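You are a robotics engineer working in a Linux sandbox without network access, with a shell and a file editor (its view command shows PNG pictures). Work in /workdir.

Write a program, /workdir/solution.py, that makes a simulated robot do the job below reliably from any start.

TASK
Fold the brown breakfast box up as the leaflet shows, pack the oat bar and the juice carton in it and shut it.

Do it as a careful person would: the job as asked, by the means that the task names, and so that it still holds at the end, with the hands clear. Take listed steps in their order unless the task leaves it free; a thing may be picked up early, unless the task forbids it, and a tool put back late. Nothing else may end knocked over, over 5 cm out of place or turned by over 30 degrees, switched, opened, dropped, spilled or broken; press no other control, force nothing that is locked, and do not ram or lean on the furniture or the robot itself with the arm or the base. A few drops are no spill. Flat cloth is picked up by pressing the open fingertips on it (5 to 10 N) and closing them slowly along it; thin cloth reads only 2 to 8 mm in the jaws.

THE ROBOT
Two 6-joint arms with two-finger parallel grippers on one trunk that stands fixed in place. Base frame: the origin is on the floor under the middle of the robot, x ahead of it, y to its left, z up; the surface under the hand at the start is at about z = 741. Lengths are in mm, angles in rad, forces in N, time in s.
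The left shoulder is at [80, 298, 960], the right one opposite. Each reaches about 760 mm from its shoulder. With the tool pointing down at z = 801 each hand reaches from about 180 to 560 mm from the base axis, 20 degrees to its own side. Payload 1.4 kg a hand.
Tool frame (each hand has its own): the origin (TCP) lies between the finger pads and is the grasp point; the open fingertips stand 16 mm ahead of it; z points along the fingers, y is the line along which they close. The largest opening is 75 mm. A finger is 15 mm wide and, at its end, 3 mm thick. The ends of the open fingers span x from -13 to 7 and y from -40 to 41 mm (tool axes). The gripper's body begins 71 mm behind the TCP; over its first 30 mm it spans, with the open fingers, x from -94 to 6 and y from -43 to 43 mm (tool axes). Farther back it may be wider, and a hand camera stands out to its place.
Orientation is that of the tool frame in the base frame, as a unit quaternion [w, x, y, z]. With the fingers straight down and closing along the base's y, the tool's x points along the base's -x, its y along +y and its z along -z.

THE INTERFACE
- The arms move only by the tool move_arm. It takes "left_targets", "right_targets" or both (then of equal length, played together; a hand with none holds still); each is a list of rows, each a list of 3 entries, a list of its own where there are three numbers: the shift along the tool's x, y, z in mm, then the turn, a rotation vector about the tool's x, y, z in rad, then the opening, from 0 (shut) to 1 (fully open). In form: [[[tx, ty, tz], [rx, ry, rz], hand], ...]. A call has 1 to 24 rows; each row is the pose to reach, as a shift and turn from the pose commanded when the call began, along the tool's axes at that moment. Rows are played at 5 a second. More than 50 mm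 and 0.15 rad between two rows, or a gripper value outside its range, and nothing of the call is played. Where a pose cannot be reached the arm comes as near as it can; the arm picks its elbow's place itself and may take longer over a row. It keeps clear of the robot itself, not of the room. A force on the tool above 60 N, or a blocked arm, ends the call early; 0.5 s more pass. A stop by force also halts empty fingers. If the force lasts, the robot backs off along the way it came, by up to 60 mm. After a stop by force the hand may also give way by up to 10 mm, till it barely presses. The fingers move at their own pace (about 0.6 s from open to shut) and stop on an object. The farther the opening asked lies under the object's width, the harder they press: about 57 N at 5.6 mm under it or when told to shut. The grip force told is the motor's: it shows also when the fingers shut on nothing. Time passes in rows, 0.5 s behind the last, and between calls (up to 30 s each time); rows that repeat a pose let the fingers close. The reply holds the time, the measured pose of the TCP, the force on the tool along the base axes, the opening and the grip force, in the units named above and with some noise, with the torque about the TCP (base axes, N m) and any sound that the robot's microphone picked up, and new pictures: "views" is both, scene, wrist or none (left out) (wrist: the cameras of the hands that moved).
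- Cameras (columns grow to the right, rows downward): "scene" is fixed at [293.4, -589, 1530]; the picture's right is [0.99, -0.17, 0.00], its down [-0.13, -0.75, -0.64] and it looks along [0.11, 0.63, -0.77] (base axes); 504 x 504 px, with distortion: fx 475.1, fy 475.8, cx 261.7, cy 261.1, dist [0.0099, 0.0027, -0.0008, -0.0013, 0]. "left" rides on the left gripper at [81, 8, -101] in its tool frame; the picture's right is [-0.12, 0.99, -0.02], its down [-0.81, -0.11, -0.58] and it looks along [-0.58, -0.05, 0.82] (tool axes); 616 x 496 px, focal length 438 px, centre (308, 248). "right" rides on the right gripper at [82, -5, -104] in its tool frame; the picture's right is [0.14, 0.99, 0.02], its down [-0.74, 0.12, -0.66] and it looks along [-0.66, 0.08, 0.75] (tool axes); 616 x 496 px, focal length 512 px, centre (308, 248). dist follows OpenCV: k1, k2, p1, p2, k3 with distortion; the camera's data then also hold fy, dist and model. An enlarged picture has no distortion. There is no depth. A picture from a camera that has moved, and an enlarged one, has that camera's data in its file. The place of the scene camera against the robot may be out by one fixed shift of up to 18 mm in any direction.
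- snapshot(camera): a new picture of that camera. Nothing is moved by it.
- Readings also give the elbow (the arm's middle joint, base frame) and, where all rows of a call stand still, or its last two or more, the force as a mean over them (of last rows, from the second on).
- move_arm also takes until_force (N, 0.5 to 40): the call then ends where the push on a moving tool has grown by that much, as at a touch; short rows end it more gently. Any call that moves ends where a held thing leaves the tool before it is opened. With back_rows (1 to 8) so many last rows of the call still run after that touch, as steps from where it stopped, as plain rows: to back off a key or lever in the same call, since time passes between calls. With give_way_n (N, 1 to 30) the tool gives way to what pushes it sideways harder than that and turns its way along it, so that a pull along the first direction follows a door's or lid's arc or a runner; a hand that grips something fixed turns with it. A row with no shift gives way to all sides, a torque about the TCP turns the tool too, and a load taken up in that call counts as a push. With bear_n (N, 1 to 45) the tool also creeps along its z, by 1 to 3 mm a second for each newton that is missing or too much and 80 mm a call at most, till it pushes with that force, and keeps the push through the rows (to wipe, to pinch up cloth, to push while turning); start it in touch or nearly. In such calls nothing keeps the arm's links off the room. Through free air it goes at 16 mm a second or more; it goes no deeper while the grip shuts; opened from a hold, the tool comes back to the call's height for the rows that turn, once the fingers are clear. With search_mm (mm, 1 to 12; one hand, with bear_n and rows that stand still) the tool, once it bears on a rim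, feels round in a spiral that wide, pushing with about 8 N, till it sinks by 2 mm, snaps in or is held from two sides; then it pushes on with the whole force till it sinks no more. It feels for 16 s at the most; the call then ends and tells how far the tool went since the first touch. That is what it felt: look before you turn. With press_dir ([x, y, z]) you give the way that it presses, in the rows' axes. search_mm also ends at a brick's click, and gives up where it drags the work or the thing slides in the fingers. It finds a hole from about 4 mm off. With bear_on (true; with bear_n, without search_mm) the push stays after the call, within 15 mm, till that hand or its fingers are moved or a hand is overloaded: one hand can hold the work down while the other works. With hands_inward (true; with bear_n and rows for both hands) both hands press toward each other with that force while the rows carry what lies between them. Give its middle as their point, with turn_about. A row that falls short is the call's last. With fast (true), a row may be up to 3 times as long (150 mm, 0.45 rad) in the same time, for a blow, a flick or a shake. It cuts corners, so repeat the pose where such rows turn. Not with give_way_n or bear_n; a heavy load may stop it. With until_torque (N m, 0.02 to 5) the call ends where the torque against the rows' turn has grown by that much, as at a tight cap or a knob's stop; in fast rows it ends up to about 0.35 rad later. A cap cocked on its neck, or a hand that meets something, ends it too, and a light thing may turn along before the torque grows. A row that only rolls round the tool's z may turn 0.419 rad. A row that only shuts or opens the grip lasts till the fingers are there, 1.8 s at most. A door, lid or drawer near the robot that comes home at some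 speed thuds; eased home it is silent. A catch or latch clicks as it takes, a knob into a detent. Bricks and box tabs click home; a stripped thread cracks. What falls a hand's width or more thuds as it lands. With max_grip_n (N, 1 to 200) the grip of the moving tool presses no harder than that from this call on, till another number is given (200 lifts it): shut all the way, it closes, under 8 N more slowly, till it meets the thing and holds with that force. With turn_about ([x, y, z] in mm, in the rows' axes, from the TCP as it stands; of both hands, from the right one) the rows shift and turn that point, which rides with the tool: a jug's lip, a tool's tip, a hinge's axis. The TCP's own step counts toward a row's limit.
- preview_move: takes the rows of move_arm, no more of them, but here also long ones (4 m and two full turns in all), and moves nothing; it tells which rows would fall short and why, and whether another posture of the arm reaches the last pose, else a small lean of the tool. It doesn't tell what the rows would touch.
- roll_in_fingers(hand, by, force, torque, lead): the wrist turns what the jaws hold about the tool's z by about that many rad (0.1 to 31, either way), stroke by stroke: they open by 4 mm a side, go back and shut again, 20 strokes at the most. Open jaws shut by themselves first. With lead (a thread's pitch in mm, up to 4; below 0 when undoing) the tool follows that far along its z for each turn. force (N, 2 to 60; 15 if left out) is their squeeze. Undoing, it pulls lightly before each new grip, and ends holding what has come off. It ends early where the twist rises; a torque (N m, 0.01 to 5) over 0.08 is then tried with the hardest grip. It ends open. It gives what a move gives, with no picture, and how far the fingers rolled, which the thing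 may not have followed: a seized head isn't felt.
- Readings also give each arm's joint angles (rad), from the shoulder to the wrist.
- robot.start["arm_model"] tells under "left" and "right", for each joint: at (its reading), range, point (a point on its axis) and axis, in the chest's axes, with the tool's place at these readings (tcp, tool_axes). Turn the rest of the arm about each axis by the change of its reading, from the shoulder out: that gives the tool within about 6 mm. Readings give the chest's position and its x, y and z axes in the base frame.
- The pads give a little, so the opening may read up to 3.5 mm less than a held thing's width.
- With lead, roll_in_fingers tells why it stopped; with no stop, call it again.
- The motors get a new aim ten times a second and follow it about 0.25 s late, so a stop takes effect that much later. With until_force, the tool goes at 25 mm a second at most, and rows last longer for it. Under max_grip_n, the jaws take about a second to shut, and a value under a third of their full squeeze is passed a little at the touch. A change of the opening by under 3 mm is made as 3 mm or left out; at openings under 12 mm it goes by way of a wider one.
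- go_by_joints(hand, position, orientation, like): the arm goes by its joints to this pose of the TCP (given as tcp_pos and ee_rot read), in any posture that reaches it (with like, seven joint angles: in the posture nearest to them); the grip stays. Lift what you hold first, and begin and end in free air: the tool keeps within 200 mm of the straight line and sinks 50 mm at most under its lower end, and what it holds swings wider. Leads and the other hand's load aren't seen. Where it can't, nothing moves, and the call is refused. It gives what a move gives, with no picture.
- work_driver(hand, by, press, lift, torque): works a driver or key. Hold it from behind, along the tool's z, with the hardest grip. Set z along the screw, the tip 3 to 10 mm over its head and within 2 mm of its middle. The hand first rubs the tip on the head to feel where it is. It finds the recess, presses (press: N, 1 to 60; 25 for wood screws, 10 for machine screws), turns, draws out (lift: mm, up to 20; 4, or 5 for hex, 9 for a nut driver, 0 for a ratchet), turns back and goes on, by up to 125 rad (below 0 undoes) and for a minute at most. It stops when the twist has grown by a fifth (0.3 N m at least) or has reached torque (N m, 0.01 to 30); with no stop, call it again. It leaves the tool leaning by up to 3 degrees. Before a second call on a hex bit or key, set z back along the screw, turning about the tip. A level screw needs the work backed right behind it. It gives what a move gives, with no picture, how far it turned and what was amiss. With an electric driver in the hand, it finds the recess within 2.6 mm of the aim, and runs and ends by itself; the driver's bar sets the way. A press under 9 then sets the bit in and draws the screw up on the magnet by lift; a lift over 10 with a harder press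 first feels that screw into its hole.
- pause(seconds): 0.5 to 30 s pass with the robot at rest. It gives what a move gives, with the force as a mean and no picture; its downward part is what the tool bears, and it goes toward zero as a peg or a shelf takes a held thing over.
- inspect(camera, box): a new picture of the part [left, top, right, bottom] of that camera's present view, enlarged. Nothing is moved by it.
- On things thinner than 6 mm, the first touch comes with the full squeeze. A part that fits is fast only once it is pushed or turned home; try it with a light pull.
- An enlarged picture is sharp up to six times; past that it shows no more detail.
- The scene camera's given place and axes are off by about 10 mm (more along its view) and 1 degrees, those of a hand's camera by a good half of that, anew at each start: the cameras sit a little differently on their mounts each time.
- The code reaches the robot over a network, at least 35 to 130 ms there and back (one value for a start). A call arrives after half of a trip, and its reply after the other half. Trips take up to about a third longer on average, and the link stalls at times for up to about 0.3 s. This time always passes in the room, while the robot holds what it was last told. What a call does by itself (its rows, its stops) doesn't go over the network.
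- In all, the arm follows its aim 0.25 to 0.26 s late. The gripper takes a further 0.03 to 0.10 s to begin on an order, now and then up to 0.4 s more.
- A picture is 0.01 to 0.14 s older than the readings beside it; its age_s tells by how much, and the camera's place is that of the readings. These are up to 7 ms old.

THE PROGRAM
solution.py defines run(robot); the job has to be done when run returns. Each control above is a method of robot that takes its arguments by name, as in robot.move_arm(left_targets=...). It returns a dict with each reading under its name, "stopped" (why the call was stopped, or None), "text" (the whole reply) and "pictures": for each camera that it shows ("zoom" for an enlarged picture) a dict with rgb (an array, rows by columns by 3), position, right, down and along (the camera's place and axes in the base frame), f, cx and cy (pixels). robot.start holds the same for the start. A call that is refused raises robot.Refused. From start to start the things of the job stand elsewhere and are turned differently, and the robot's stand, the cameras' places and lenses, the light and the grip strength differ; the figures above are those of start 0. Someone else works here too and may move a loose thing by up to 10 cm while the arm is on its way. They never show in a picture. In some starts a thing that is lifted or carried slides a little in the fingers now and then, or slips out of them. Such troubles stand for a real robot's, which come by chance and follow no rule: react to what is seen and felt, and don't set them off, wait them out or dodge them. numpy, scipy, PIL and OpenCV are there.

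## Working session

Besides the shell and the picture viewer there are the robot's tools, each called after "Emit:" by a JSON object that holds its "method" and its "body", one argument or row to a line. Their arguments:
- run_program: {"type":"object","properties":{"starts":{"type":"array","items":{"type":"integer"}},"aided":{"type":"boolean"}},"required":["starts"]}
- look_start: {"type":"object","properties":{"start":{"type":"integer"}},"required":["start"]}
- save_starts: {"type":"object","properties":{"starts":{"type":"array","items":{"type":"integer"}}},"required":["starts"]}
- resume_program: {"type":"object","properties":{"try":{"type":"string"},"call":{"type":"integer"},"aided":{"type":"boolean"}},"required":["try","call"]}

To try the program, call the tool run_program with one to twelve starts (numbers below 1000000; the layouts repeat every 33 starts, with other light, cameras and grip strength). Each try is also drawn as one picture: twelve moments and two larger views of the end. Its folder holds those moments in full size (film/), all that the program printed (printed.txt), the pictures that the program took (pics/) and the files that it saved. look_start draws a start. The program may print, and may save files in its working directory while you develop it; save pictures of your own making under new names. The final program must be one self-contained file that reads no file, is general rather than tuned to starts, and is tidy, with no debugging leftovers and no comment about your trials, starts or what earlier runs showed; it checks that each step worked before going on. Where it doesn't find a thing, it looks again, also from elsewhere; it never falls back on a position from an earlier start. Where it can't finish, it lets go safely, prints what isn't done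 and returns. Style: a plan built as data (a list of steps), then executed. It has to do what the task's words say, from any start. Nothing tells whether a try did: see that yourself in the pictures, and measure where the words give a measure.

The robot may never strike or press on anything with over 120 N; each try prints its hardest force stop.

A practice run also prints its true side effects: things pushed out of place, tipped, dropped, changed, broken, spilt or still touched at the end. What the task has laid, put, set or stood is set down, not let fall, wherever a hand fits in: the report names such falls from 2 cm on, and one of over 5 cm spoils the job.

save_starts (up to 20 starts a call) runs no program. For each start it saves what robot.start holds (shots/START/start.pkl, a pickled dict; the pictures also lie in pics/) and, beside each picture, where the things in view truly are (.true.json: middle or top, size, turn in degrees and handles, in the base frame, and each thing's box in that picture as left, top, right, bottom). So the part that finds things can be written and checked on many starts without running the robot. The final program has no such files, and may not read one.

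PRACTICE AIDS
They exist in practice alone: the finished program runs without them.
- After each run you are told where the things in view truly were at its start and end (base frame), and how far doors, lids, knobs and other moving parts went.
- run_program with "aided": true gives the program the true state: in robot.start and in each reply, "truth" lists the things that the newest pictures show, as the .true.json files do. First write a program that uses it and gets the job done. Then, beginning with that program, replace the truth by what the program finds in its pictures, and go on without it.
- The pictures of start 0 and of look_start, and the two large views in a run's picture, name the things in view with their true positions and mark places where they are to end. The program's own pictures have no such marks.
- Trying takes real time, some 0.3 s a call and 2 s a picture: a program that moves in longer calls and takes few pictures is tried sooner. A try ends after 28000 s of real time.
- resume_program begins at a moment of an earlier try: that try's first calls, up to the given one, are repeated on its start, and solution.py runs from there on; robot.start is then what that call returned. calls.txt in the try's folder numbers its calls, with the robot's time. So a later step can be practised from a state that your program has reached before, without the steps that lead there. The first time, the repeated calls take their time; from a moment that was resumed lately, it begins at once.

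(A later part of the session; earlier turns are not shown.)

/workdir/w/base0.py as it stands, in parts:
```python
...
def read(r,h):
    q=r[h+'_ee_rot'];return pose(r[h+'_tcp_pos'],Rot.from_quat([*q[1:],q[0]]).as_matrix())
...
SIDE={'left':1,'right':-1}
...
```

```bash
cd /workdir; sed -n 251,479p w/lab.py; cat w/opt.py; cat dry.sh; cat solution.py
```

```text
Dry.__init__=dinit

def chk(b,h):
    if isinstance(b.r,Dry):print('  END',end='');b.go(**{h[0].upper():(None,)});print(end='\r')
def back_push(b,A0,A1,wait=25):
    P=b.P
    def pt(A,X=None,d=4):
        R=Rz(np.interp(A,[20,90],[-10,0]))@ori(np.interp(A,[90,135],[-90,-125]),0,np.interp(A,[20,40,110,140],[70,76,72,60]))
        r=np.interp(A,[20,90,115,138],[150,135,125,90]);X=X or np.interp(A,[90,130],[82,76])
        return P([X,66.5+r*cos(A)+d*sin(A),r*sin(A)-d*cos(A)],R)
    b.expect(bw=A0,rbe=22)
    b.go(R=[P([230,90,90],-90,-20,55),(pt(A0,200,20),0),pt(A0,180,35),pt(A0,130,35)],pr=0);b.look(cam='right')
    b.expect(bw=A0+25);b.go(R=[pt(A0+10,115,28),pt(A0+25,98,18)]);b.look(cam='right')
    S=np.linspace(A0+25,A1,3)
    for a,c in zip(S,S[1:]):
        b.expect(bw=c);b.go(R=[pt(A) for A in np.linspace(a,c,5)[1:]]);b.look(cam='right')
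    b.r.pause(seconds=wait);b.look(cam='right')
    E=62
    b.go(R=[pt(A) for A in np.linspace(A1,E,7)[1:]]+[pt(E,100,35),pt(E,210,35)],pr=0,v=80);b.look(cam='right',upd=1);b.expect(bw=78,rbe=10)
def front_push(b,A1,F,wait,X=-25,first=0):
    P=b.P
    pt=lambda A,r=56,d=3:P([X,-66.5-r*cos(A)-d*sin(A),1.5+r*sin(A)-d*cos(A)],180,270,np.interp(A,[40,140],[25,5]))
    W=lambda A,F=None:(pt(A),0,(F or np.interp(A,[50,90,140],[0,3,4.5]))*np.array([0,sin(A),cos(A)]))
    if first:
        b.go(L=[P([-180,-90,130],-120,180,15),(P([X,-130,100],180,270,15),0),P([X,-130,22],180,270,22)],pr=0)
        b.go(L=[P([X,-112,28],180,270,25)]+[W(A) for A in(60,75,90)],v=80)
    b.go(L=[W(A) for A in(90,100,110,120,130)]+[W(A1,F)],v=60);b.look(cam='left')
    for w in wait:b.r.pause(seconds=w)
    if wait:b.look(cam='left')
    b.go(L=[W(130),W(115)]+[pt(A) for A in(100,85,70,60)],v=50,pr=0);b.look(cam='left',upd=1)
def mori(sx,az,ld,lean):return ori(az,ld,lean) if sx>0 else ori(180-az,180-ld,lean)
def ear_pose(b,sx,sy,W,E,d=47,h=20,off=4):
    p=(folded({'bw':W,'fw':W})['bw' if sy>0 else 'fw']@[sx*(105+d*cos(E)+off*sin(E)),sy*(66.5+h),1.5+d*sin(E)-off*cos(E),1])[:3]
    K=np.array([[-115,-14,54],[-115,-8,49],[-130,-30,47],[-135,-60,42]] if sy>0 else [[-150,-75,22],[-135,-37,42],[-130,-20,42],[-130,-10,42]])
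    return b.P(p,mori(sx,*[np.interp(E,[0,45,100,145],k) for k in K.T]))
def ear_sweep(b,sx,sy,W,E0,E1=145,wait=10):
    h='right' if sx>0 else 'left';go=lambda W,**kw:b.go(**{h[0].upper():W},**kw);pt=lambda E,*a:ear_pose(b,sx,sy,W,E,*a)
    go([(pt(E0,100,70),0),pt(E0-20,95,30),pt(E0-30)] if sy>0 else [(pt(0,80,100),0),pt(E0-35,55,100),pt(E0-35,55)],pr=0)
    go([pt(E) for E in np.linspace(E0-10,90,5)],v=80,pr=0);b.look(cam=h)
    go([pt(E) for E in np.linspace(90,E1,4)[1:]],v=60);b.r.pause(seconds=wait);b.look(cam=h)
    go([pt(E) for E in np.linspace(E1,55,6)[1:]],v=60,pr=0);T=pt(55);go(pose(b.B[:3,:3]@[45*sx,0,65],np.eye(3))@T,pr=0);b.look(cam=h,upd=1)

def side_roll(b,sx,I0=15,Y=-8,fin=True):
    h='right' if sx>0 else 'left';k=h[0];go=lambda W,**kw:b.go(**{k.upper():W},**kw)
    def F(p,lean,op,f=(0,0,0)):
        R=Ry(sx*lean)@Rx(15)@ori(-90);return (finger(b,p,R,-np.sign(R[0,1]*sx),op),op,np.array(f,float))
    def W(o,i,lean,op,f=0,r=46):
        M=folded({k+'ow':o,k+'wt':min(i/2,90),k+'iw':i-min(i/2,90)})[k+'iw'];return F((M@[sx*(184.1+r),Y,-1.5,1])[:3],lean,op,M[:3,2]*f)
    ex=lambda o,i:(b.expect(**{k+'ow':o,k+'wt':i/2,k+'iw':i/2}),chk(b,h),b.look(cam=h))
    go([F([sx*275,Y,40],50,0),F([sx*268,Y,6],52,0),F([sx*238,Y,6],52,0)],v=80,pr=0)
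    go([W(5,25,55,0),W(20,35,58,0,.5),W(40,30,58,0,1)],v=60);ex(40,30)
    go([W(60,20,55,0,1),W(78,12,52,0,1),W(90,10,50,0,1.5)],v=80);ex(90,10)
    go([W(90,30,45,10,2),W(90,50,38,30,2.5),W(90,70,32,55,2.5),W(90,90,26,68,2.5)],v=60);ex(90,90)
    go([W(90,105,18,62,2.5),W(90,120,8,56,2.5),W(90,135,0,48,2.5)],v=40);ex(90,135)
    if fin:
        go([F([sx*(110-o),Y,z],0,o) for o,z in((40,35),(32,32),(24,30),(16,30),(8,30),(0,30))],hold=3);ex(90,180)
def carry(b,to,W=92):
    pt=lambda r:b.P([-35,-66.5-r*cos(W),1.5+r*sin(W)],180,270,90-W)
    b.go(L=[(pt(110),40),pt(45)],pr=0);b.go(L=(None,0),hold=3,pr=0)
    b.B=pose([*to[:2],b.B[2,3]],Rz(to[2]));b.go(L=pt(45),v=40,w=.2);b.settle('left');b.go(L=[(None,30),(None,30),pt(110)],pr=0);b.look(cam='left',upd=1)
def side_fn(b,sx,Y=0,back=30):
    h='right' if sx>0 else 'left';k=h[0]
    def F(p,lean,op,f=(0,0,0)):
        R=Ry(sx*lean)@Rx(back)@ori(-90);return (finger(b,[sx*p[0],Y,p[-1]],R,-np.sign(R[0,1]*sx),op),op,np.array([sx*f[0],0,f[-1]],float))
    def W(o,i,lean,op,f=0,r=46):
        M=folded({'row':o,'rwt':i/2,'riw':i/2})['riw'];return F((M@[184.1+r,0,-1.5,1])[:3],lean,op,M[:3,2]*f)
    return h,(lambda W,**kw:b.go(**{k.upper():W},**kw)),F,W,(lambda o,i:(b.expect(**{k+'ow':o,k+'wt':i/2,k+'iw':i/2}),chk(b,h),b.look(cam=h)))
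def side_up(b,sx):
    h,go,F,W,ex=side_fn(b,sx);op=50
    go([F([255,40],10,op),F([255,15],10,op)],pr=0);go(F([255,6],10,op),v=30,pr=0)
    go([F([254,0],10,op,[0,-1.5]),F([250,0],10,op,[-5,-2.5]),F([250,0],10,op,[-5,-1]),F([250,0],10,op,[-5,0]),F([250,0],10,op,[-5,1])],v=30,pr=0)
    go([F([248,15],10,op,[-5,0]),F([243,30],12,op,[-4.5,-.5]),F([236,45],20,op,[-4,-.5]),F([218,62],35,op,[-3,0]),W(38,30,50,op,1)],v=60);ex(38,30)
    go([W(60,20,50,op,1),W(78,12,50,op,1),W(90,10,50,op,1.5)],v=80);ex(90,10)
def ear_grip(sx,sy,W,E,beta,cam=1,d=16,r=30,out=0):
    a=np.array([sx,0,0.]);t=np.array([0,sy,0.]);u=cos(beta)*a+sin(beta)*t;x=cam*(cos(beta)*t-sin(beta)*a)
    w='b' if sy>0 else 'f';e='rl'[sx<0]+w+'e'
    return folded({w+'w':W,e:E})[e]@pose(a*(105+d)+t*(66.5+r)+[0,0,1.5]+u*out,np.array([x,np.cross(-u,x),-u]).T)
def zoomat(b,h,p,half=60):
    c=b.r.snapshot(camera=h)['pictures'][h];d=(b.B@np.r_[p,1])[:3]-c['position'];z=d@c['along'];u=d@c['right']/z*c['f']+308;v=d@c['down']/z*c['f']+248
    u=np.clip(u,half,616-half);v=np.clip(v,half,496-half)
    r=b.r.inspect(camera=h,box=[int(u-half),int(v-half),int(u+half),int(v+half)]);b.add(r,cv2.resize(r['pictures']['zoom']['rgb'][::-1,::-1],(504,504)))
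def angs(b,h,*names):
    r=b.r.snapshot(camera=h);print('     ',{k:t.get('now') for t in r['truth'] for k in[''.join(w[0] for w in t['name'][20:].split())] if k in names})
def side_wall(b,sx,G,fhold=6):
    """G: holder tip pose in box frame"""
    o='L' if sx>0 else 'R';k='r' if sx>0 else 'l'
    h,go,F,W,ex=side_fn(b,sx,15,38);z=lambda:angs(b,h,k+'ow',k+'wt',k+'iw','bw','fw') if not isinstance(b.r,Dry) else 0
    tilt=lambda a:b.B@pose([-108*sx,0,0],Ry(-a*sx))@pose([108*sx,0,0],np.eye(3))@G
    F0=side_fn(b,sx,0,25)[2]
    b.go(**{o:(tilt(7),0),k.upper():[F0([275,60],45,0),F0([268,10],52,0)]});b.look(cam=h)
    go(F0([232,10],52,0),v=60);b.go(**{o:(tilt(-1),0,[0,0,-fhold]),k.upper():F0([225,30],55,0)},v=60)
    go([W(20,35,58,0,.5),W(40,30,58,0,1),W(60,20,55,0,1),W(78,12,52,0,1),W(90,10,50,0,1.5)],v=80);ex(90,10)
    go([W(90,30,42,0,1.5),W(90,50,30,20,1.5),W(90,70,15,50,2),W(90,90,10,75,2),W(90,105,8,70,2),W(90,120,4,64,2),W(90,135,0,58,2),F([68,26],0,54,[0,-2])],v=60);z();b.expect(**{k+'wt':90,k+'iw':90})
    go([F([108-o/2-c,zz],0,o) for o,zz,c in((42,26,18),(32,26,13),(22,27,8),(14,28,5))],hold=1)
    go(F([104,28],0,0),hold=3);z();go((None,14),hold=1)
    F=side_fn(b,sx,24,46)[2]
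    go([F([97.5,32],0,14),F([97.5,21],0,14),(None,14,[0,0,-15])],v=25);z()
    go((None,0,[0,0,-15]),hold=3,max_grip_n=200)
    go((None,0,[0,0,-15]),hold=3,max_grip_n=4)
    go((None,18,[0,0,-20]),hold=3,max_grip_n=200);z()
    go([(None,24),F([93,110],0,24)]);b.look(cam=h,upd=1)
def wall_hold(b,sx,to=None):
    k='R' if sx>0 else 'L';G=pose([105*sx,-25,45],Rx(40)@ori(-90))
    b.go(**{k:[(b.B@G@pose([0,0,-70],np.eye(3)),30),b.B@G]},pr=0);b.go(**{k:(None,0)},hold=3,pr=0)
    if to:b.B=pose([*to[:2],b.B[2,3]],Rz(to[2]))
    b.go(**{k:(b.B@G,0,[0,0,-6])},v=40,w=.2)
def release(b,sx,op=30):
    h='right' if sx>0 else 'left';b.go(**{h[0].upper():[(None,0),(None,op),(None,op),b.a[h].goal@pose([0,0,-70],np.eye(3))]},pr=0)
def wing(b,sx,Yl=69,z=150,lam=60):
    h='right' if sx>0 else 'left';go=lambda W,**kw:b.go(**{h[0].upper():W},**kw);R=mori(sx,0,0,lam)
    def F(w,d,off,op):return (finger(b,[sx*(96.8+d*cos(w)+off*sin(w)),Yl-d*sin(w)+off*cos(w),z],R,-np.sign(R[1,1]),op),op)
    ex=lambda w:(b.expect(**{h[0]+'lw':w}),chk(b,h),b.look(cam=h))
    go([(b.P([sx*200,-20,z],mori(sx,-50,-30,45)),0),F(0,90,20,0),F(0,45,20,0)],pr=0);ex(0)
    go([F(15,45,5,0),F(40,45,4,0),F(65,45,3,0),F(80,45,2,30),F(90,45,1.5,65)],v=60);ex(90)
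    go([F(110,44,1.5,54),F(130,42,1.5,38),F(150,38,1.5,23),F(165,35,1.5,13)],v=40,hold=3);ex(165)
    go([F(150,38,1.5,23),F(130,42,1.5,40),F(110,44,1.5,56),F(85,45,1.5,65),F(85,45,50,65)],v=40,pr=0);ex(88)
def flap_fold(b,sx,A=95,W=88.7,lean=70):
    h='right' if sx>0 else 'left';go=lambda W,**kw:b.go(**{h[0].upper():W},**kw)
    G=inv(folded({'bw':90})['tf'])@pose([sx*62,66.5,238],mori(sx,0,0,lean));M=lambda f,o=0:b.B@folded({'bw':W,'tf':f})['tf']@G@pose([0,0,-o],np.eye(3))
    go([(M(0,80),40),M(0)],pr=0);go((None,0),hold=3);b.look(cam=h)
    go([M(f) for f in np.linspace(0,A,7)[1:]]);b.expect(tf=A);chk(b,h);b.look(cam=h)
    go([M(f) for f in np.linspace(A,A/2,4)[1:]]+[(None,25),(None,25),M(A/2,70)],pr=0);b.expect(tf=A/2);b.look(cam=h)
def wing_grip(sx,L,w,beta=45,d=45,s=82,out=0):
    a=np.array([sx,0,0.]);t=np.array([0,1,0.]);u=cos(beta)*t+sin(beta)*a;x=cos(beta)*a-sin(beta)*t;k='rl'[sx<0]+'lw'
    return folded({'bw':89,'l':L,k:w})[k]@pose(a*(96.8+d)+t*(135.8+s)+[0,0,1.5]+u*out,np.array([x,np.cross(-u,x),-u]).T)
def flap_fold(b,sx,A=75,W=88.7,lean=55,X=35):
    h='right' if sx>0 else 'left';go=lambda W,**kw:b.go(**{h[0].upper():W},**kw);D=[0,0,-7]
    G=inv(folded({'bw':90})['tf'])@pose([sx*X,66.5,240],mori(sx,0,0,lean));M=lambda f,o=0:b.B@folded({'bw':W,'tf':f})['tf']@G@pose([0,0,-o],np.eye(3))
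    go([(b.P([170*sx,40,240],mori(sx,-25,-15,55)),50),M(0,70),M(0)],pr=0);go((None,0),hold=3);b.look(cam=h)
    go([(M(f),0,D) for f in np.linspace(0,A,7)]);b.expect(tf=A);chk(b,h);b.look(cam=h)
    go([(M(f),0,D) for f in np.linspace(A,A/2,4)[1:]]+[(None,0),(None,25),(None,25),M(A/2,70)],pr=0);b.expect(tf=A*.42);b.look(cam=h,upd=1)
def wings(b,to,L1=45,beta=45):
    M=lambda W:{k:[(b.B@wing_grip(sx,*w[:2],beta,out=w[2]),*w[3:]) for w in W] for k,sx in(('L',-1),('R',1))}
    b.go(**M([(0,0,80,50),(0,0,0,50)]));b.look(cam='left');b.go(**M([(0,0,0,0)]),hold=3)
    b.go(**M([(0,w,0,0) for w in(15,30,45)]),pr=0);b.B=pose([*to[:2],b.B[2,3]],Rz(to[2]));b.expect(llw=45,rlw=45)
    b.go(**M([(0,w,0,0) for w in(45,60,75,90,100)]),v=60);b.expect(llw=100,rlw=100);chk(b,'left');b.look(cam='left');b.look((0,0,100),110)
    b.go(**M([(L,100,0,0,[0,0,-2]) for L in np.linspace(0,L1,5)[1:]]),v=60);b.expect(l=L1);chk(b,'left');b.look(cam='right');b.look((0,0,100),110)
    b.go(**M([(L1,90,0,0),(L1,90,0,20),(L1,90,0,20),(L1,90,35,20)]),v=60);b.look(cam='right',upd=1)
def wings(b,to,beta=36):
    M=lambda W:{k:[(b.B@wing_grip(sx,*w[:2],beta,out=w[2]),*w[3:]) for w in W] for k,sx in(('L',-1),('R',1))}
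    b.go(**M([(0,0,80,50),(0,0,0,50)]),pr=0);b.go(**M([(0,0,0,0)]),hold=3)
    b.go(**M([(0,w,0,0) for w in(15,30,45)]),pr=0);b.B=pose([*to[:2],b.B[2,3]],Rz(to[2]));b.expect(llw=45,rlw=45)
    b.go(**M([(0,w,0,0) for w in(45,60,75,90,98)]),v=60,pr=0)
    b.go(**M([(0,80,0,0),(0,65,0,0),(0,52,0,0),(0,52,0,25),(0,52,0,25),(0,52,70,25)]),v=80,pr=0);b.look(cam='right',upd=1);b.expect(llw=50,rlw=50)
def wings_in(b,L1=66,W=104):
    def pt(sx,L,w,off=3,d=35,s=98):
        k='rl'[sx<0]+'lw';return b.P((folded({'bw':89,'l':L,k:w})[k]@[sx*(96.8+d),135.8+s,1.5-off,1])[:3],Ry(sx*50)@Rx(20)@ori(-90))
    M=lambda W,f=(0,0,0):{k:[(pt(sx,*w),0,np.array(f)*[sx,1,1]) for w in W] for k,sx in(('L',-1),('R',1))}
    b.go(**M([(0,50,40,90),(0,50,25)]),pr=0);b.look(cam='right')
    b.go(**M([(0,50),(0,65),(0,80),(0,92),(0,W)],(-2,0,0)),v=50);b.expect(llw=W,rlw=W);chk(b,'right');b.look(cam='right')
    b.go(**M([(L,W) for L in np.linspace(0,L1,7)[1:]],(-3,0,-1)),v=60);b.expect(l=L1);chk(b,'right');b.r.pause(seconds=8);b.look(cam='right');b.look((0,0,100),110)
    b.go(**M([(L1-3,W,30),(L1-10,W,70)]),v=60,pr=0);b.look(cam='right',upd=1);b.expect(l=35,llw=88,rlw=88)
def flap_in(b,L0=35,f0=36):
    def W(L,f,lean,F=0,off=4,r=44):
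        M=folded({'bw':89,'l':L,'tf':f})['tf'];p=(M@[-10,265.3+r,1.5-off,1])[:3];u=np.array([-20,66.5,35])-p
        return (b.P(p,Rx(lean)@ori(-90)),50,F*u/np.linalg.norm(u))
    S=lambda y,z:(b.P([-25-(z-50)*1.3,y,z],180,180,45),0)
    b.go(L=[b.P([-170,80,150],-170,182,45),S(95,130),S(90,50),S(78,50)],R=[b.P([160,-60,250],Rx(20)@ori(-90)),W(L0,f0,20,0,50),W(L0,f0,20,0,20)],pr=0);b.look(cam='right')
    b.go(R=[W(L0,f0,20),W(45,f0+5,25,1),W(52,55,35,2),W(54,70,45,3),W(54,85,55,3.5)],v=50);b.expect(l=54,tf=85);chk(b,'right');b.look(cam='right')
    b.go(R=[W(54,100,62,4),W(54,116,68,4.5)],L=(None,0,[0,-3,0]),v=50);b.expect(l=54,tf=116);chk(b,'right');b.look(cam='right')
    b.go(R=[W(62,116,68,4.5),W(69,114,68,4.5)],v=40);b.expect(l=69,tf=114);chk(b,'right');b.look(cam='right');b.look((0,0,100),110)
    b.go(R=[W(69,104,68,0),W(62,104,58,0,25)],L=[S(78,50),S(95,50),S(95,150),b.P([-190,50,150],-150,190,45)],v=80,pr=0);b.look(cam='right',upd=1);b.expect(l=70,tf=103)
def lid_press(b,F=15):
    W=lambda L,F=0,off=3:(b.P((folded({'bw':89,'l':L})['l']@[0,250,1.5-off,1])[:3],Rx(15)@ori(-90)),60,[0,0,-F])
    b.go(R=[b.P([10,-80,160],Rx(35)@ori(-90)),W(65,0,30),W(70)],pr=0);b.go(R=[W(80,2),W(90,4)],v=40);b.look(cam='right')
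    b.go(R=W(90,F),hold=2);b.r.pause(seconds=5);b.look(cam='right');b.go(R=[W(90),W(90,0,80)],pr=0);b.r.pause(seconds=10);b.look(cam='right');b.look((0,0,100),110)
def wings(b,to,L1=37,beta=45):
    G=lambda sx,*w:(b.B@wing_grip(sx,*w[:2],beta,46,80,out=w[2]),*w[3:]);M=lambda W:{k:[G(sx,*w) for w in W] for k,sx in(('L',-1),('R',1))}
    b.go(**M([(0,0,80,50),(0,0,0,50)]),pr=0);b.go(**M([(0,0,0,0)]),hold=3)
    b.go(**M([(0,w,0,0) for w in(15,30,45)]),pr=0);b.B=pose([*to[:2],b.B[2,3]],Rz(to[2]));b.expect(llw=45,rlw=45)
    b.go(**M([(0,w,0,0) for w in(45,60,75,90,96)]),v=60,pr=0);b.expect(llw=96,rlw=96);b.look(cam='left')
    b.go(**M([(L,96,0,0,[0,0,-2]) for L in np.linspace(0,L1,5)[1:]]+[(L1,90,0,0)]),v=60);b.expect(l=L1,llw=90,rlw=90);chk(b,'left');b.look(cam='right')
    b.go(R=[G(1,L1,88,0,20),G(1,L1,88,0,20),G(1,L1-5,86,40,20),G(1,15,60,60,20),G(1,0,50,80,20)],v=80,pr=0);b.look(cam='right',upd=0)
    def W(L,f,lean,F=0,off=4,r=44,X=0):
        M=folded({'bw':89,'l':L,'tf':f})['tf'];p=(M@[X,265.3+r,1.5-off,1])[:3];u=np.array([X,66.5,35])-p
        return (b.P(p,Rx(lean)@ori(-90)),50,F*u/np.linalg.norm(u))
    H=lambda off:(b.P((folded({'bw':89,'l':L1,'tf':34})['tf']@[50,300,-off,1])[:3],Ry(35)@Rx(20)@ori(-90)),0)
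    b.go(R=[H(60),H(20),H(2)],v=80);b.look(cam='right')
    b.go(L=[G(-1,L1,88,0,20),G(-1,L1,88,0,20),G(-1,L1-5,86,40,20),G(-1,15,60,60,20),G(-1,10,20,60,20)],v=80,pr=0);b.look(cam='right',upd=1)
    S=lambda y,z:(b.P([-20-(z-52)*1.1,y+4,z],205,202,40),0)
    b.go(R=[W(46,34,22)]);b.expect(l=46);b.look(cam='right',upd=1)
    V=b.P([-150,90,100],205,205,48);b.go(L=[(V,0),S(96,56),S(84,52)],pr=0)
    b.go(R=[W(50,42,25,1),W(53,55,35,2),W(54,70,45,3),W(54,85,55,3.5)],v=50);b.expect(l=54,tf=85);chk(b,'right');b.look(cam='right')
    b.go(R=[W(54,100,62,4),W(54,116,68,4.5)],L=(None,0,[0,-3,0]),v=50);b.expect(l=54,tf=116);chk(b,'right');b.look(cam='right')
    b.go(R=[W(62,116,68,4.5),W(69,114,68,4.5)],v=40);b.expect(l=69,tf=114);chk(b,'right');b.look(cam='right');b.look((0,0,100),110)
    b.go(R=[W(69,104,68,0),W(62,104,58,0,25)],L=[S(84,52),S(96,56),V,b.P([-190,20,150],-150,200,45)],v=80,pr=0);b.look(cam='right',upd=1);b.expect(l=70,tf=103)
def pack(b,h,c,yaw,size,grip,at,lean=20,yl=0):
    sx=1 if h=='right' else -1;go=lambda W,**kw:b.go(**{h[0].upper():W},**kw);z0=b.B[2,3];sh=np.degrees(np.arctan2(300*SIDE[h]-c[1],60-c[0]))
    az=max((yaw,yaw+180),key=lambda a:cos(a-sh));zt=max(6,size[2]/2-8)+yl*.45;back=(size[2]/2-zt)*sin(lean)/cos(lean)
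    G=lambda z:pose([c[0]-back*cos(az),c[1]-back*sin(az),z0+z],Ry(-yl-(z-zt)*.15)@ori(az,az,lean));op=min(75,size[1]+24)
    go([(G(70),op),G(zt+25)],pr=0);b.look(cam=h);go(G(zt),v=50);b.settle(h);go((None,0),hold=6,max_grip_n=grip);print(b.last[h+'_grip_force']);go(G(40),v=60);b.look(cam=h)
    Q=lambda z,dx=0:b.P([at[0]-back*sx+dx*sx,at[1],z],Rx(yl*.5)@mori(sx,0,0,lean+max(z-40,0)*.2))
    go([Q(100,170)@pose([0,25*sx,0],np.eye(3)),Q(100)]);b.look(cam=h);go([Q(40),Q(zt+3)],v=60);b.settle(h);b.look(cam=h);go((None,size[1]+9),hold=3,max_grip_n=200);go(Q(100),v=80);b.look(cam=h,upd=1)
def nudge(b,h,X,w):
    sx=1 if h=='right' else -1;go=lambda W,**kw:b.go(**{h[0].upper():W},**kw);Q=lambda y,z:b.P([X,y,z],mori(sx,0,0,20))
    go([(Q(-28,80),0),Q(-28,10)],v=80);go(Q(60-w-4,10),v=40);b.look(cam=h);go([Q(0,12),Q(0,110)],v=80);b.look(cam=h,upd=1)
def back_up(b,sx,to,A=66):
    h='right' if sx>0 else 'left';k=h[0].upper();o='left' if sx>0 else 'right';O=o[0].upper();go=lambda W,**kw:b.go(**{k:W},**kw);y=103;E=45
    R=ori(-90,90-90*sx,90-E)@Ry(22);side=np.sign(R[0,1]*sx);F=lambda p,op:(finger(b,p,R,side,op),op)
    pt=lambda r,a,d=1.5:[sx*(105+r*cos(a)+d*sin(a)),y,1.5+r*sin(a)-d*cos(a)]
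    go([F([sx*185,y,35],36),F([sx*180,y,7],36),F([sx*148,y,7],36),F(pt(42,25),36),F(pt(38,E),30),F(pt(16,E),20),F(pt(16,E),12)],v=80,pr=0)
    T=pose(pt(16,E,0),R);go((b.B@T,0),hold=3,max_grip_n=200)
    e=h[0]+'be';ang=lambda a:{'bw':a,e:E};G=inv(folded(ang(0))[e])@T;M=lambda a:b.B@folded(ang(a))[e]@G
    up(b,o);b.go(**{O:b.P([-240*sx,-30,80],-90,0,0)},pr=0)
    go([M(a) for a in np.linspace(0,A,7)[1:]],pr=0)
    b.B=pose([390,-25*sx,b.B[2,3]],Rz(-90+12*sx));go(M(A),v=60);b.expect(**ang(A));Bc=b.B.copy();b.look(cam=h,upd=1)
    W=b.ang.get('bw',A);H=lambda W,out=0:b.B@ear_grip(-sx,1,W,0,46,d=-13,r=33,out=out)
    b.go(**{O:[(H(W,95),40),H(W)]},pr=0);b.go(**{O:(None,0)},hold=3);b.look(cam=o)
    go([(None,25),(None,25),b.a[h].goal@pose([0,0,-70],np.eye(3))],v=80,pr=0)
    b.go(**{O:[(H(a),0) for a in np.linspace(W,94,4)],k:b.P([260*sx,0,120],mori(sx,-60,-20,35))});b.B=pose([*to[:2],b.B[2,3]],Rz(to[2]));b.go(**{O:H(94)},v=50);a=b.a[o];a.trim=a.des-a.q;b.go(**{O:[H(94),(None,0,[0,0,-1])]});b.expect(bw=92,**{e:20});b.look(cam=h,upd=1)
def front_up(b,sx,A=105):
    G=inv(b.B)@b.a['left' if sx>0 else 'right'].goal
    h='right' if sx>0 else 'left';k=h[0].upper();O='L' if sx>0 else 'R';go=lambda W,**kw:b.go(**{k:W},**kw)
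    tilt=lambda a:b.B@pose([-108*sx,0,0],Ry(-a*sx))@pose([108*sx,0,0],np.eye(3))
    g=lambda W,E,out=0:ear_grip(sx,-1,W,E,42,d=22,r=36,out=out);sh=lambda x,z:pose([sx*x,0,z],np.eye(3))
    b.go(**{O:(tilt(8)@G,0),k:[(tilt(8)@sh(60,50)@g(0,40),50),tilt(8)@sh(50,-14)@g(0,40)]},pr=0);b.look(cam=h)
    go([tilt(8)@sh(8,-14)@g(0,40),(tilt(8)@sh(0,-6)@g(0,40),24)],v=50,pr=0);b.look(cam=h);go((tilt(8)@g(0,40),0),hold=3);b.look(cam=h)
    b.go(**{O:(b.B@G,0,[0,0,-2]),k:(b.B@g(0,52),0)},v=60,pr=0);E=lambda W:np.interp(W,[0,40,80,A],[52,35,-10,-5])
    go([(b.B@g(W,E(W)),0,[0,0,-2]) for W in np.linspace(0,A,8)]);b.expect(fw=A,**{h[0]+'fe':-20});chk(b,h);b.look(cam=h)
    go([b.B@g(80,0),b.B@g(60,5),(None,25),(None,25),b.B@g(58,5,70)],v=80,pr=0);b.expect(fw=52,**{h[0]+'fe':0});b.look(cam=h,upd=1)
def front_press(b,sx,A1=160,F=20,X=-35):
    h='right' if sx>0 else 'left';k=h[0].upper();O='L' if sx>0 else 'R';go=lambda W,**kw:b.go(**{k:W},**kw);P=lambda p,l:b.P([X*sx,*p],Ry(12*sx)@mori(sx,0,-90,l))
    pt=lambda A,r=56,d=3:P([-66.5-r*cos(A)-d*sin(A),1.5+r*sin(A)-d*cos(A)],np.interp(A,[40,140],[25,12]))
    f=lambda A,F:(F or np.interp(A,[50,90,140],[0,3.5,6]))*np.array([0,sin(min(A,150)),cos(min(A,150))])
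    W=lambda A,F=None:(pt(A),0,f(A,F));H=lambda A,F=None:(None,0,[0,-max(0,f(A,F)@[0,1,.4*(A>90)]-.5),-1])
    go([(P([-135,100],15),0),P([-130,25],22)],pr=0)
    S=[55,65,78,90,100,110,120,130,138];b.go(**{k:[W(A) for A in S],O:[H(A) for A in S]},v=60);b.look(cam=h)
    b.go(**{k:[W(142,10),W(150,F),W(A1,F)],O:[H(142,10),H(A1,F)]},v=40);b.look(cam=h);b.r.pause(seconds=15);b.look(cam=h);b.expect(fw=160);chk(b,h)
    b.go(**{k:[W(130),W(115)]+[pt(A) for A in(100,85,70,60)]+[P([-110,120],15)],O:[H(130),H(110),H(70),H(50)]},v=50,pr=0);b.look(cam=h,upd=1)
exec(open('/workdir/w/lab.py').read())
b=Lab(Dry());b.B=pose([430,0,738],Rz(-90))
for a in b.a.values():a.cal=a.cal*0
SS=np.r_[14-FING[:,2],14-FING[:,2],np.full(len(BODY)+len(SPH)-12,90.)]
def score(h,T,op,ang,touch=(),det=0):
    q=ik(h,T@inv(TIP))
    if q is None:return -99
    m=min((q-LO).min(),(HI-q).min(),(q[2]-.3)*.6)
    if m<0.05 and not det:return -50+m
    I=inv(b.B);M=I@T@inv(TIP);S=np.vstack([FING*[1,s,1,1]+[0,s*op/2,0,0] for s in(1,-1)]+[BODY]);W=balls(h,q,op)
    P=np.vstack([S[:,:3]@M[:3,:3].T+M[:3,3],W[:-12]@I[:3,:3].T+I[:3,3]]);r=np.r_[S[:,3],SPH[:-12,4]]
    p=W[6:];out={'joint':m*80,'robot':(np.hypot(np.maximum(p[:,0]-158,0),np.maximum(abs(p[:,2]-830)-45,0))-SPH[6:,4]).min()*.6}
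    k=1/np.clip(SS/80,.01,1);far=SS>20;out['table']=((P[:,2]-r-3)*k)[far].min()
    for n,F in folded(ang).items():
        Q=(P-F[:3,3])@F[:3,:3];d=np.hypot(polydist(Q[:,:2],PANELS[n][3]),Q[:,2]-1.5)-1.5-r
        out[n]=(d*k)[far].min()+(12 if n in touch else 0)
    return {k:round(float(v)) for k,v in sorted(out.items(),key=lambda e:e[1])[:4]} if det else min(out.values())
def best(h,p,op,ang,touch=(),azs=range(-165,76,30),side=0):
    from scipy.optimize import minimize
    print('--',np.round(p),ang)
    for az in azs:
        T=lambda x:b.P(p,az,np.degrees(np.arctan2(x[1],x[0])),np.hypot(*x))@pose([0,-side*op/2,0],np.eye(3));f=lambda x:-score(h,T(x),op,ang,touch)
        G=[(x,y) for x in range(-30,76,20) for y in range(-60,21,20)];x=min(G,key=f)
        x=minimize(f,x,method='Nelder-Mead',options=dict(maxfev=40,initial_simplex=np.array(x)+[[0,0],[8,0],[0,8]])).x
        if f(x)<0:print(az,round(np.degrees(np.arctan2(x[1],x[0]))),round(np.hypot(*x)),score(h,T(x),op,ang,touch,1))
def earpt(ang,sx,sy,E,d=48,h=20,off=4):
    return (folded(ang)['bw' if sy>0 else 'fw']@[sx*(105+d*cos(E)+off*sin(E)),sy*(66.5+h),1.5+d*sin(E)-off*cos(E),1])[:3]
python -c "
exec(open('solution.py').read());run(Dry($1))"
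exec(open('/workdir/w/lab.py').read())
def run(robot):
    b=Lab(robot);P=b.P;b.expect(rbe=20)
    back_up(b,1,(475,-25,-83));b.pics=[];front_up(b,1);front_press(b,1)
```

View /workdir/start0/pics/000_scene.png

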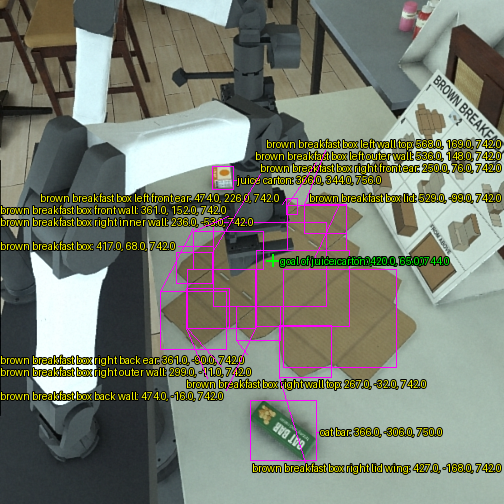

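View /workdir/w/m.png

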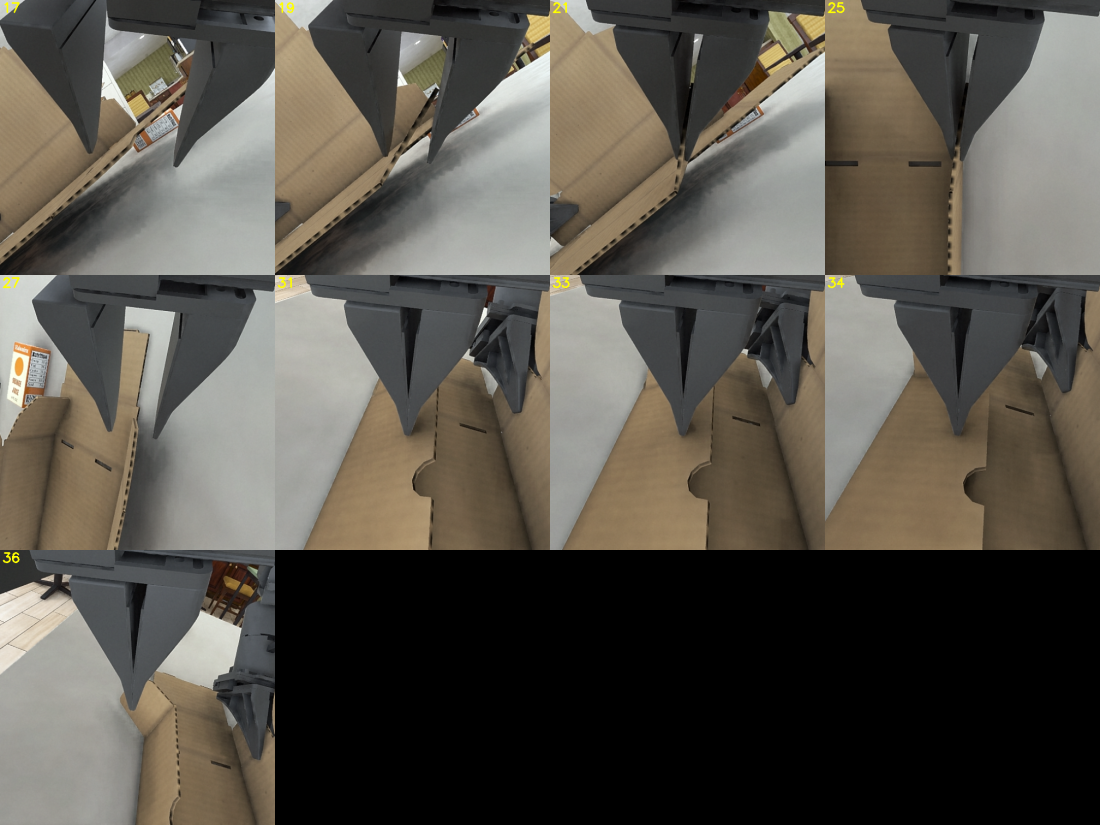

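```bash
cd /workdir; cat w/top.py; cat w/t5.py; cat w/mont.py; ls runs/063_start6; ls runs/063_start6/pics | head -8; cat runs/063_start6/pics/*right*.json | head -60; cat runs/063_start6/printed.txt | tail -50; df -h /workdir | tail -1
```

```text
exec(open('/workdir/w/base0.py').read());exec(open('/workdir/w/vis0.py').read())
import json,glob,sys
ims=[]
for n in map(int,sys.argv[1:]):
    s=pickle.load(open(f'shots/{n}/start.pkl','rb'));th={}
    for f in glob.glob(f'shots/{n}/pics/*.true.json'):
        for t in json.load(open(f))['things']:th[t['name']]=t
    b=th['brown breakfast box'];z=b['centre'][2];B=pose(b['centre'],Rz(b['yaw']))
    k=3.2;v,u=np.mgrid[:330,:440];P=np.stack([1056-v*k,704-u*k,0*u+z],-1).reshape(-1,3)
    p=s['pictures']['scene'];uv=proj(p,cam(p),P).reshape(330,440,2).astype('f');im=cv2.remap(p['rgb'],uv,None,1)
    f=lambda Q:np.round(np.c_[(704-Q[:,1])/k,(1056-Q[:,0])/k]).astype('int32')
    cv2.polylines(im,[f(OUT@B[:2,:2].T+B[:2,3])],1,(255,255,0))
    for nm in('oat bar','juice carton'):
        if nm in th:t=th[nm];cv2.polylines(im,[f((np.array([[1,1],[1,-1],[-1,-1],[-1,1]])*t['size'][:2]/2)@Rz(t['yaw'])[:2,:2].T+t['centre'][:2])],1,(255,0,255))
    for q in f(np.array([[60,300],[60,-300],[400,0]])):cv2.circle(im,tuple(q),4,(255,0,0),-1)
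    cv2.putText(im,f"{n} {b['centre'][:2]} {b['yaw']}",(4,16),0,.5,(0,255,255),1);ims.append(im)
cv2.imwrite('w/m.png',np.vstack([np.hstack(ims[i:i+4]) for i in range(0,len(ims),4)])[...,::-1])
exec(open('/workdir/w/base0.py').read())
O=pickle.load(open('/workdir/w/cal6c.pkl','rb'))
def axes(h,F):return [-SIDE[h]*F[0][:3,2],F[1][:3,1],F[2][:3,1],F[3][:3,1],SIDE[h]*F[4][:3,0],SIDE[h]*F[5][:3,2]]
def grav(h,q):
    F=frames(h,q);ms=[(1,F[1]@[0,0,132,1],1.5),(2,F[2]@[122,0,50,1],1),(3,F[3]@[0,0,-50,1],.5),(4,F[4]@[0,0,-35,1],.4),(5,F[5]@[0,0,-75,1],.7)]
    ax=axes(h,F)
    return np.array([sum(np.cross(p[:3]-F[j][:3,3],[0,0,-9.81e-3*m])@ax[j] for k,p,m in ms if k>=j) for j in range(6)])
def tau(h,o):
    F=frames(h,ik(h,o[1]));return np.array([(np.cross(o[1][:3,3]-F[j][:3,3],o[6])/1e3+o[7])@a for j,a in enumerate(axes(h,F))])
if __name__=='__main__':
 for h in SIDE:
  D=[o for o in O if o[0]==h];Q=np.array([ik(h,o[1]) for o in D]);G=np.array([grav(h,q) for q in Q]);TA=np.array([tau(h,o) for o in D]);print('tau',np.median(abs(TA),0)*10)
  ft=dict(off=Q*0+1,grav=G,back=np.tanh(2*TA/np.median(abs(TA),0)),dq=np.sign([o[5] for o in D]),sg=np.tanh(G/.1),lin=Q-Q.mean(0),quad=(Q-Q.mean(0))**2)
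  for names,base in((['off'],0),(['off'],1),(['off','grav'],1),(['off','back'],1),(['off','dq'],1),(['off','sg'],1),(['off','lin'],1),(['off','lin'],0),(['off','grav','back'],1),(['off','grav','back','lin'],1),(['off','grav','back','lin'],0),(['off','grav','back','lin','sg','quad'],1)):
    def errs(x):
        out=[]
        for i,o in enumerate(D):
            c=np.array([60,300*SIDE[h],900]);R=rv(x[:3]/1e3)
            T=pose(c-R@c+x[3:6],R)@fk(h,Q[i]+sum(x[12+6*k:18+6*k]*ft[n][i] for k,n in enumerate(names))/1e3)@np.linalg.inv(o[1])@o[2]@pose(x[9:12],rv(x[6:9]/1e3))
            E=np.linalg.inv(o[3])@T;out.append(np.r_[logR(E[:3,:3])*200,E[:3,3]])
        return np.array(out)
    sg=np.array([30 if base else .01]*6+[10]*6+[30]*6*len(names));x=sg*0;Wt=np.array([o[4] for o in D])
    for it in range(2):
        e=errs(x);J=np.stack([errs(x+k)-e for k in np.eye(len(x))],-1)
        x=x-np.linalg.lstsq(np.vstack([J.reshape(-1,len(x)),np.diag(1/sg)]),np.r_[e.ravel(),x/sg],rcond=None)[0]
    print(h,names,base,np.sqrt((errs(x)**2).mean(0)));print('      ',*x.reshape(-1,6))
import pickle,sys,numpy as np
from PIL import Image
ims=[pickle.load(open(f'shots/{i}/start.pkl','rb'))['pictures']['scene']['rgb'] for i in range(int(sys.argv[1]),int(sys.argv[1])+12)]
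rows=[np.hstack(ims[i*4:i*4+4]) for i in range(3)]
Image.fromarray(np.vstack(rows)).save('w/m.png')
calls.txt
film
film.png
pics
printed.txt
solution.py
state.pkl
037_right.json
037_right.png
041_left.json
041_left.png
047_right.json
047_right.png
050_right.json
050_right.png
{"position": [404.8, -238.7, 782.0], "right": [-0.8359, 0.5178, 0.1821], "down": [0.1283, -0.1382, 0.9821], "along": [0.5337, 0.8442, 0.049], "f": 406.2, "cx": 308.0, "cy": 248.0, "age_s": 0.091}{"position": [351.3, -374.8, 905.6], "right": [-0.7245, 0.6401, 0.2558], "down": [0.4057, 0.0959, 0.9089], "along": [0.5572, 0.7623, -0.3293], "f": 406.2, "cx": 308.0, "cy": 248.0, "age_s": 0.092}{"position": [244.1, -253.8, 793.0], "right": [-0.1594, 0.8058, 0.5703], "down": [0.1769, -0.545, 0.8195], "along": [0.9712, 0.2316, -0.0557], "f": 406.2, "cx": 308.0, "cy": 248.0, "age_s": 0.075}{"position": [242.4, -203.1, 793.9], "right": [-0.1445, 0.8116, 0.566], "down": [0.1581, -0.5457, 0.8229], "along": [0.9767, 0.2085, -0.0494], "f": 406.2, "cx": 308.0, "cy": 248.0, "age_s": 0.08}{"position": [241.4, -199.3, 801.3], "right": [-0.1611, 0.7983, 0.5803], "down": [0.167, -0.5574, 0.8133], "along": [0.9727, 0.228, -0.0435], "f": 406.2, "cx": 308.0, "cy": 248.0, "age_s": 0.096}{"position": [446.4, -197.1, 918.4], "right": [0.9891, 0.1385, -0.0507], "down": [0.1291, -0.9793, -0.1565], "along": [-0.0714, 0.1483, -0.9864], "f": 406.2, "cx": 308.0, "cy": 248.0, "age_s": 0.09}{"position": [301.8, -264.8, 918.8], "right": [0.7426, 0.2823, 0.6074], "down": [0.3504, -0.9366, 0.0068], "along": [0.5708, 0.2078, -0.7944], "f": 406.2, "cx": 308.0, "cy": 248.0, "age_s": 0.087}{"position": [438.1, -99.4, 870.1], "right": [-0.9386, -0.1921, -0.2866], "down": [-0.3444, 0.5679, 0.7475], "along": [0.019, 0.8004, -0.5993], "f": 406.2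, "cx": 308.0, "cy": 248.0, "age_s": 0.068}{"position": [448.1, -98.1, 860.5], "right": [-0.9427, -0.1911, -0.2737], "down": [-0.3336, 0.5739, 0.7479], "along": [0.0142, 0.7963, -0.6047], "f": 406.2, "cx": 308.0, "cy": 248.0, "age_s": 0.09}{"position": [453.6, -97.6, 848.5], "right": [-0.9381, -0.1935, -0.2873], "down": [-0.3458, 0.5674, 0.7473], "along": [0.0184, 0.8003, -0.5992], "f": 406.2, "cx": 308.0, "cy": 248.0, "age_s": 0.074}{"position": [353.2, -110.1, 948.4], "right": [-0.9254, -0.1751, -0.3361], "down": [-0.3742, 0.5633, 0.7367], "along": [0.0603, 0.8074, -0.5868], "f": 406.2, "cx": 308.0, "cy": 248.0, "age_s": 0.091}resumed (np.float64(0.7999999999999545), '/workdir/runs/024_start6/state.pkl')
2 r [116.3 103.   12.8] err [ 1.8 -1.1 -1.2] f [-0.9 -0.2 -1. ] op 2.2
6 r [116.3  71.   39.4] err [-5.6 -4.8  0.3] f [ 0.1  1.4 -2. ] op 2.2
   # 7  box [-15.    9.1   3. ] -5.4 t2 bw=63 rbe=39
9 l [-92.   81.5  30.9] err [-0.5  0.3  0.8] f [ 0.4 -0.8 -0.7] op 2.4
   # 10  box [ 4.5 -2.1  1. ] -1.1 t0 l=3 lbe=2 llw=5
12 l [-92.   64.2  34.4] err [-0.2 -8.7  2.1] f [ 2.2  2.2 -2. ] op 2.4
12 r [260.   0. 120.] err [-0.2 -0.4 -4.1] f [ 0.6 -0.5  2.1] op 25.1
13 l [-92.   64.2  34.4] err [ 1.2 -9.6  0.8] f [ 1.3  2.2 -1.6] op 2.4
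14 l [-92.   64.2  34.4] err [ 0.9 -6.5  0.6] f [ 2.3  3.8 -3.6] op 2.4
   # 15  box [ 7.3 -9.8  0. ] -1.2 t0 bw=91
   # 17  box [ 2.5 12.9 20. ] 1.4 t7 bw=94 lbe=0 low=2 lwt=5
   # 19  box [ 0.7 15.  19. ] 0.9 t7 rfe=19
20 r [ 117.4 -102.5   47.5] err [ 0.4 -2.  -2.7] f [ 0.7 -0.8  1.4] op 2.2
   # 21  box [ 0.8 15.8 18. ] 0.7 t7 rfe=41
24 r [126.9 -59.   36.8] err [-0.1 17.9 12.3] f [ 0.8 -2.4 -2.7] op 2.2
   # 25  box [ 0.4 17.4  1. ] 2.4 t0 lwt=1 rbe=22 rfe=-7
   # 27  box [-0.4 13.9  1. ] 1.2 t0 fw=48 rfe=2
   CLEAR 30 arm 13 [21, 10] body 109
30 l [-99.1  60.1  34.4] err [0.2 3.3 3.3] f [ 1.7  0.6 -3. ] op 2.4
30 r [-35.  -26.9  41.2] err [ 0.3 -2.9 -1.4] f [ 0.2  4.1 -4.5] op 0.0
   # 31  box [0.1 1.  0. ] 0.3 t0 fw=136 low=-1 rfe=-2
   CLEAR 32 arm 6 [21, 10] body 219
32 l [-99.1  60.1  34.4] err [0.1 4.9 2.3] f [ 1.1 -0.8 -2.4] op 2.4
32 r [-35.  -14.9  23.5] err [ 0.4 -5.8  6.2] f [ -0.7  12.3 -21.1] op 0.0
   # 33  box [-0.2  3.4  0. ] 0.1 t0 bw=96 fw=146 lfe=-19 rfe=-20
   # 34  box [-0.1  3.8  0. ] 0.1 t0 fw=162 lfe=-76 rbe=20 rfe=-76
   CLEAR 35 arm 8 [21, 10] body 132
   # 36  box [0.2 4.  0. ] 0.3 t0 fw=97 lfe=-43 rfe=-43
/dev/vda        252G  2.5G   79G   4% /
```

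```bash
cd /workdir; cat > w/t9.py <<'E'
exec(open('/workdir/w/base0.py').read());import cv2
np.set_printoptions(precision=2)
ims=[]
for n in range(20):
    s=pickle.load(open(f'shots/{n}/start.pkl','rb'));o=[]
    for h in SIDE:
        p=s['pictures'][h];im=cv2.GaussianBlur(p['rgb'].astype('f'),(0,0),1)+1;ims.append(cv2.resize(p['rgb'],(154,124),interpolation=3))
        c=np.log(im[...,[0,2]]/im[...,1:2]);w=c[...,0]-c[...,1];card=(w>.3)&(w<.9)&(c[...,0]>.08);tab=(abs(w)<.22)&(im[...,1]>115)
        o+=[f"f{p['f']:.0f}",'card',np.median(c[card],0),int(np.median(im[card][:,1])),'tab',np.median(c[tab],0),int(np.median(im[tab][:,1])),'|']
    if n%2==0:print(n,*o)
print(s.keys(),s['text'][-300:])
cv2.imwrite('w/m.png',np.vstack([np.hstack(ims[i:i+8]) for i in range(0,40,8)])[...,::-1])
E
python w/t9.py; ls runs/00[2-4]*/pics | head -30
```

```text
0 f438 card [ 0.16 -0.32] 115 tab [ 0.01 -0.06] 164 | f512 card [ 0.15 -0.22] 85 tab [-0.01  0.04] 134 |
2 f488 card [ 0.11 -0.2 ] 122 tab [-0.07 -0.02] 194 | f458 card [ 0.26 -0.26] 119 tab [ 0.06 -0.05] 166 |
4 f411 card [ 0.2  -0.29] 84 tab [0.01 0.01] 145 | f475 card [ 0.15 -0.32] 89 tab [-0.03 -0.07] 154 |
6 f406 card [ 0.2  -0.19] 113 tab [0.07 0.02] 163 | f406 card [ 0.29 -0.27] 53 tab [-0.01 -0.03] 185 |
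8 f446 card [ 0.21 -0.22] 84 tab [ 0.02 -0.01] 144 | f478 card [ 0.15 -0.25] 96 tab [-0.03 -0.03] 141 |
10 f424 card [ 0.22 -0.41] 100 tab [ 0.06 -0.15] 218 | f470 card [ 0.19 -0.35] 101 tab [ 0.05 -0.1 ] 157 |
12 f405 card [ 0.25 -0.27] 114 tab [ 0.07 -0.02] 200 | f508 card [ 0.14 -0.4 ] 124 tab [-0.03 -0.1 ] 194 |
14 f478 card [ 0.17 -0.32] 107 tab [ 0.02 -0.09] 144 | f411 card [ 0.11 -0.24] 101 tab [-0.04 -0.1 ] 129 |
16 f504 card [ 0.1  -0.44] 92 tab [-0.06 -0.21] 125 | f494 card [ 0.28 -0.11] 111 tab [ 0.09 -0.13] 149 |
18 f486 card [ 0.29 -0.31] 132 tab [-0.   -0.01] 254 | f495 card [ 0.39 -0.19] 54 tab [ 0.   -0.02] 197 |
dict_keys(['stopped', 'text', 'time_s', 'left_tcp_pos', 'left_ee_rot', 'left_ft_force', 'left_moment', 'left_opening', 'left_grip_force', 'left_joint angles', 'left_elbow', 'right_tcp_pos', 'right_ee_rot', 'right_ft_force', 'right_moment', 'right_opening', 'right_grip_force', 'right_joint angles', 'right_elbow', 'chest position', 'chest axes', 'pictures', 'arm_model']) rce: [0.2, -0.1, 0.9]
right_moment: [-0.02, 0.0, 0.0]
right_opening: 74.9
right_grip_force: 0.0
right_joint angles: [-0.672, 0.398, 0.0, 1.454, 1.264, 1.569, -0.654]
right_elbow: [156.0, -376.0, 1202.9]
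chest position: [0.1, 0.0, 960.0]
chest axes: [[1.0, 0.0, 0.0], [0.0, 1.0, 0.0], [0.0, 0.0, 1.0]]
runs/002_start3/pics:
000_left.json
000_left.png
000_right.json
000_right.png
000_scene.json
000_scene.png
001_zoom.json
001_zoom.png
002_zoom.json
002_zoom.png
003_zoom.json
003_zoom.png
004_zoom.json
004_zoom.png
005_zoom.json
005_zoom.png
006_zoom.json
006_zoom.png
007_zoom.json
007_zoom.png
008_zoom.json
008_zoom.png
009_zoom.json
009_zoom.png
010_zoom.json
010_zoom.png

runs/003_start6/pics:
000_left.json
```

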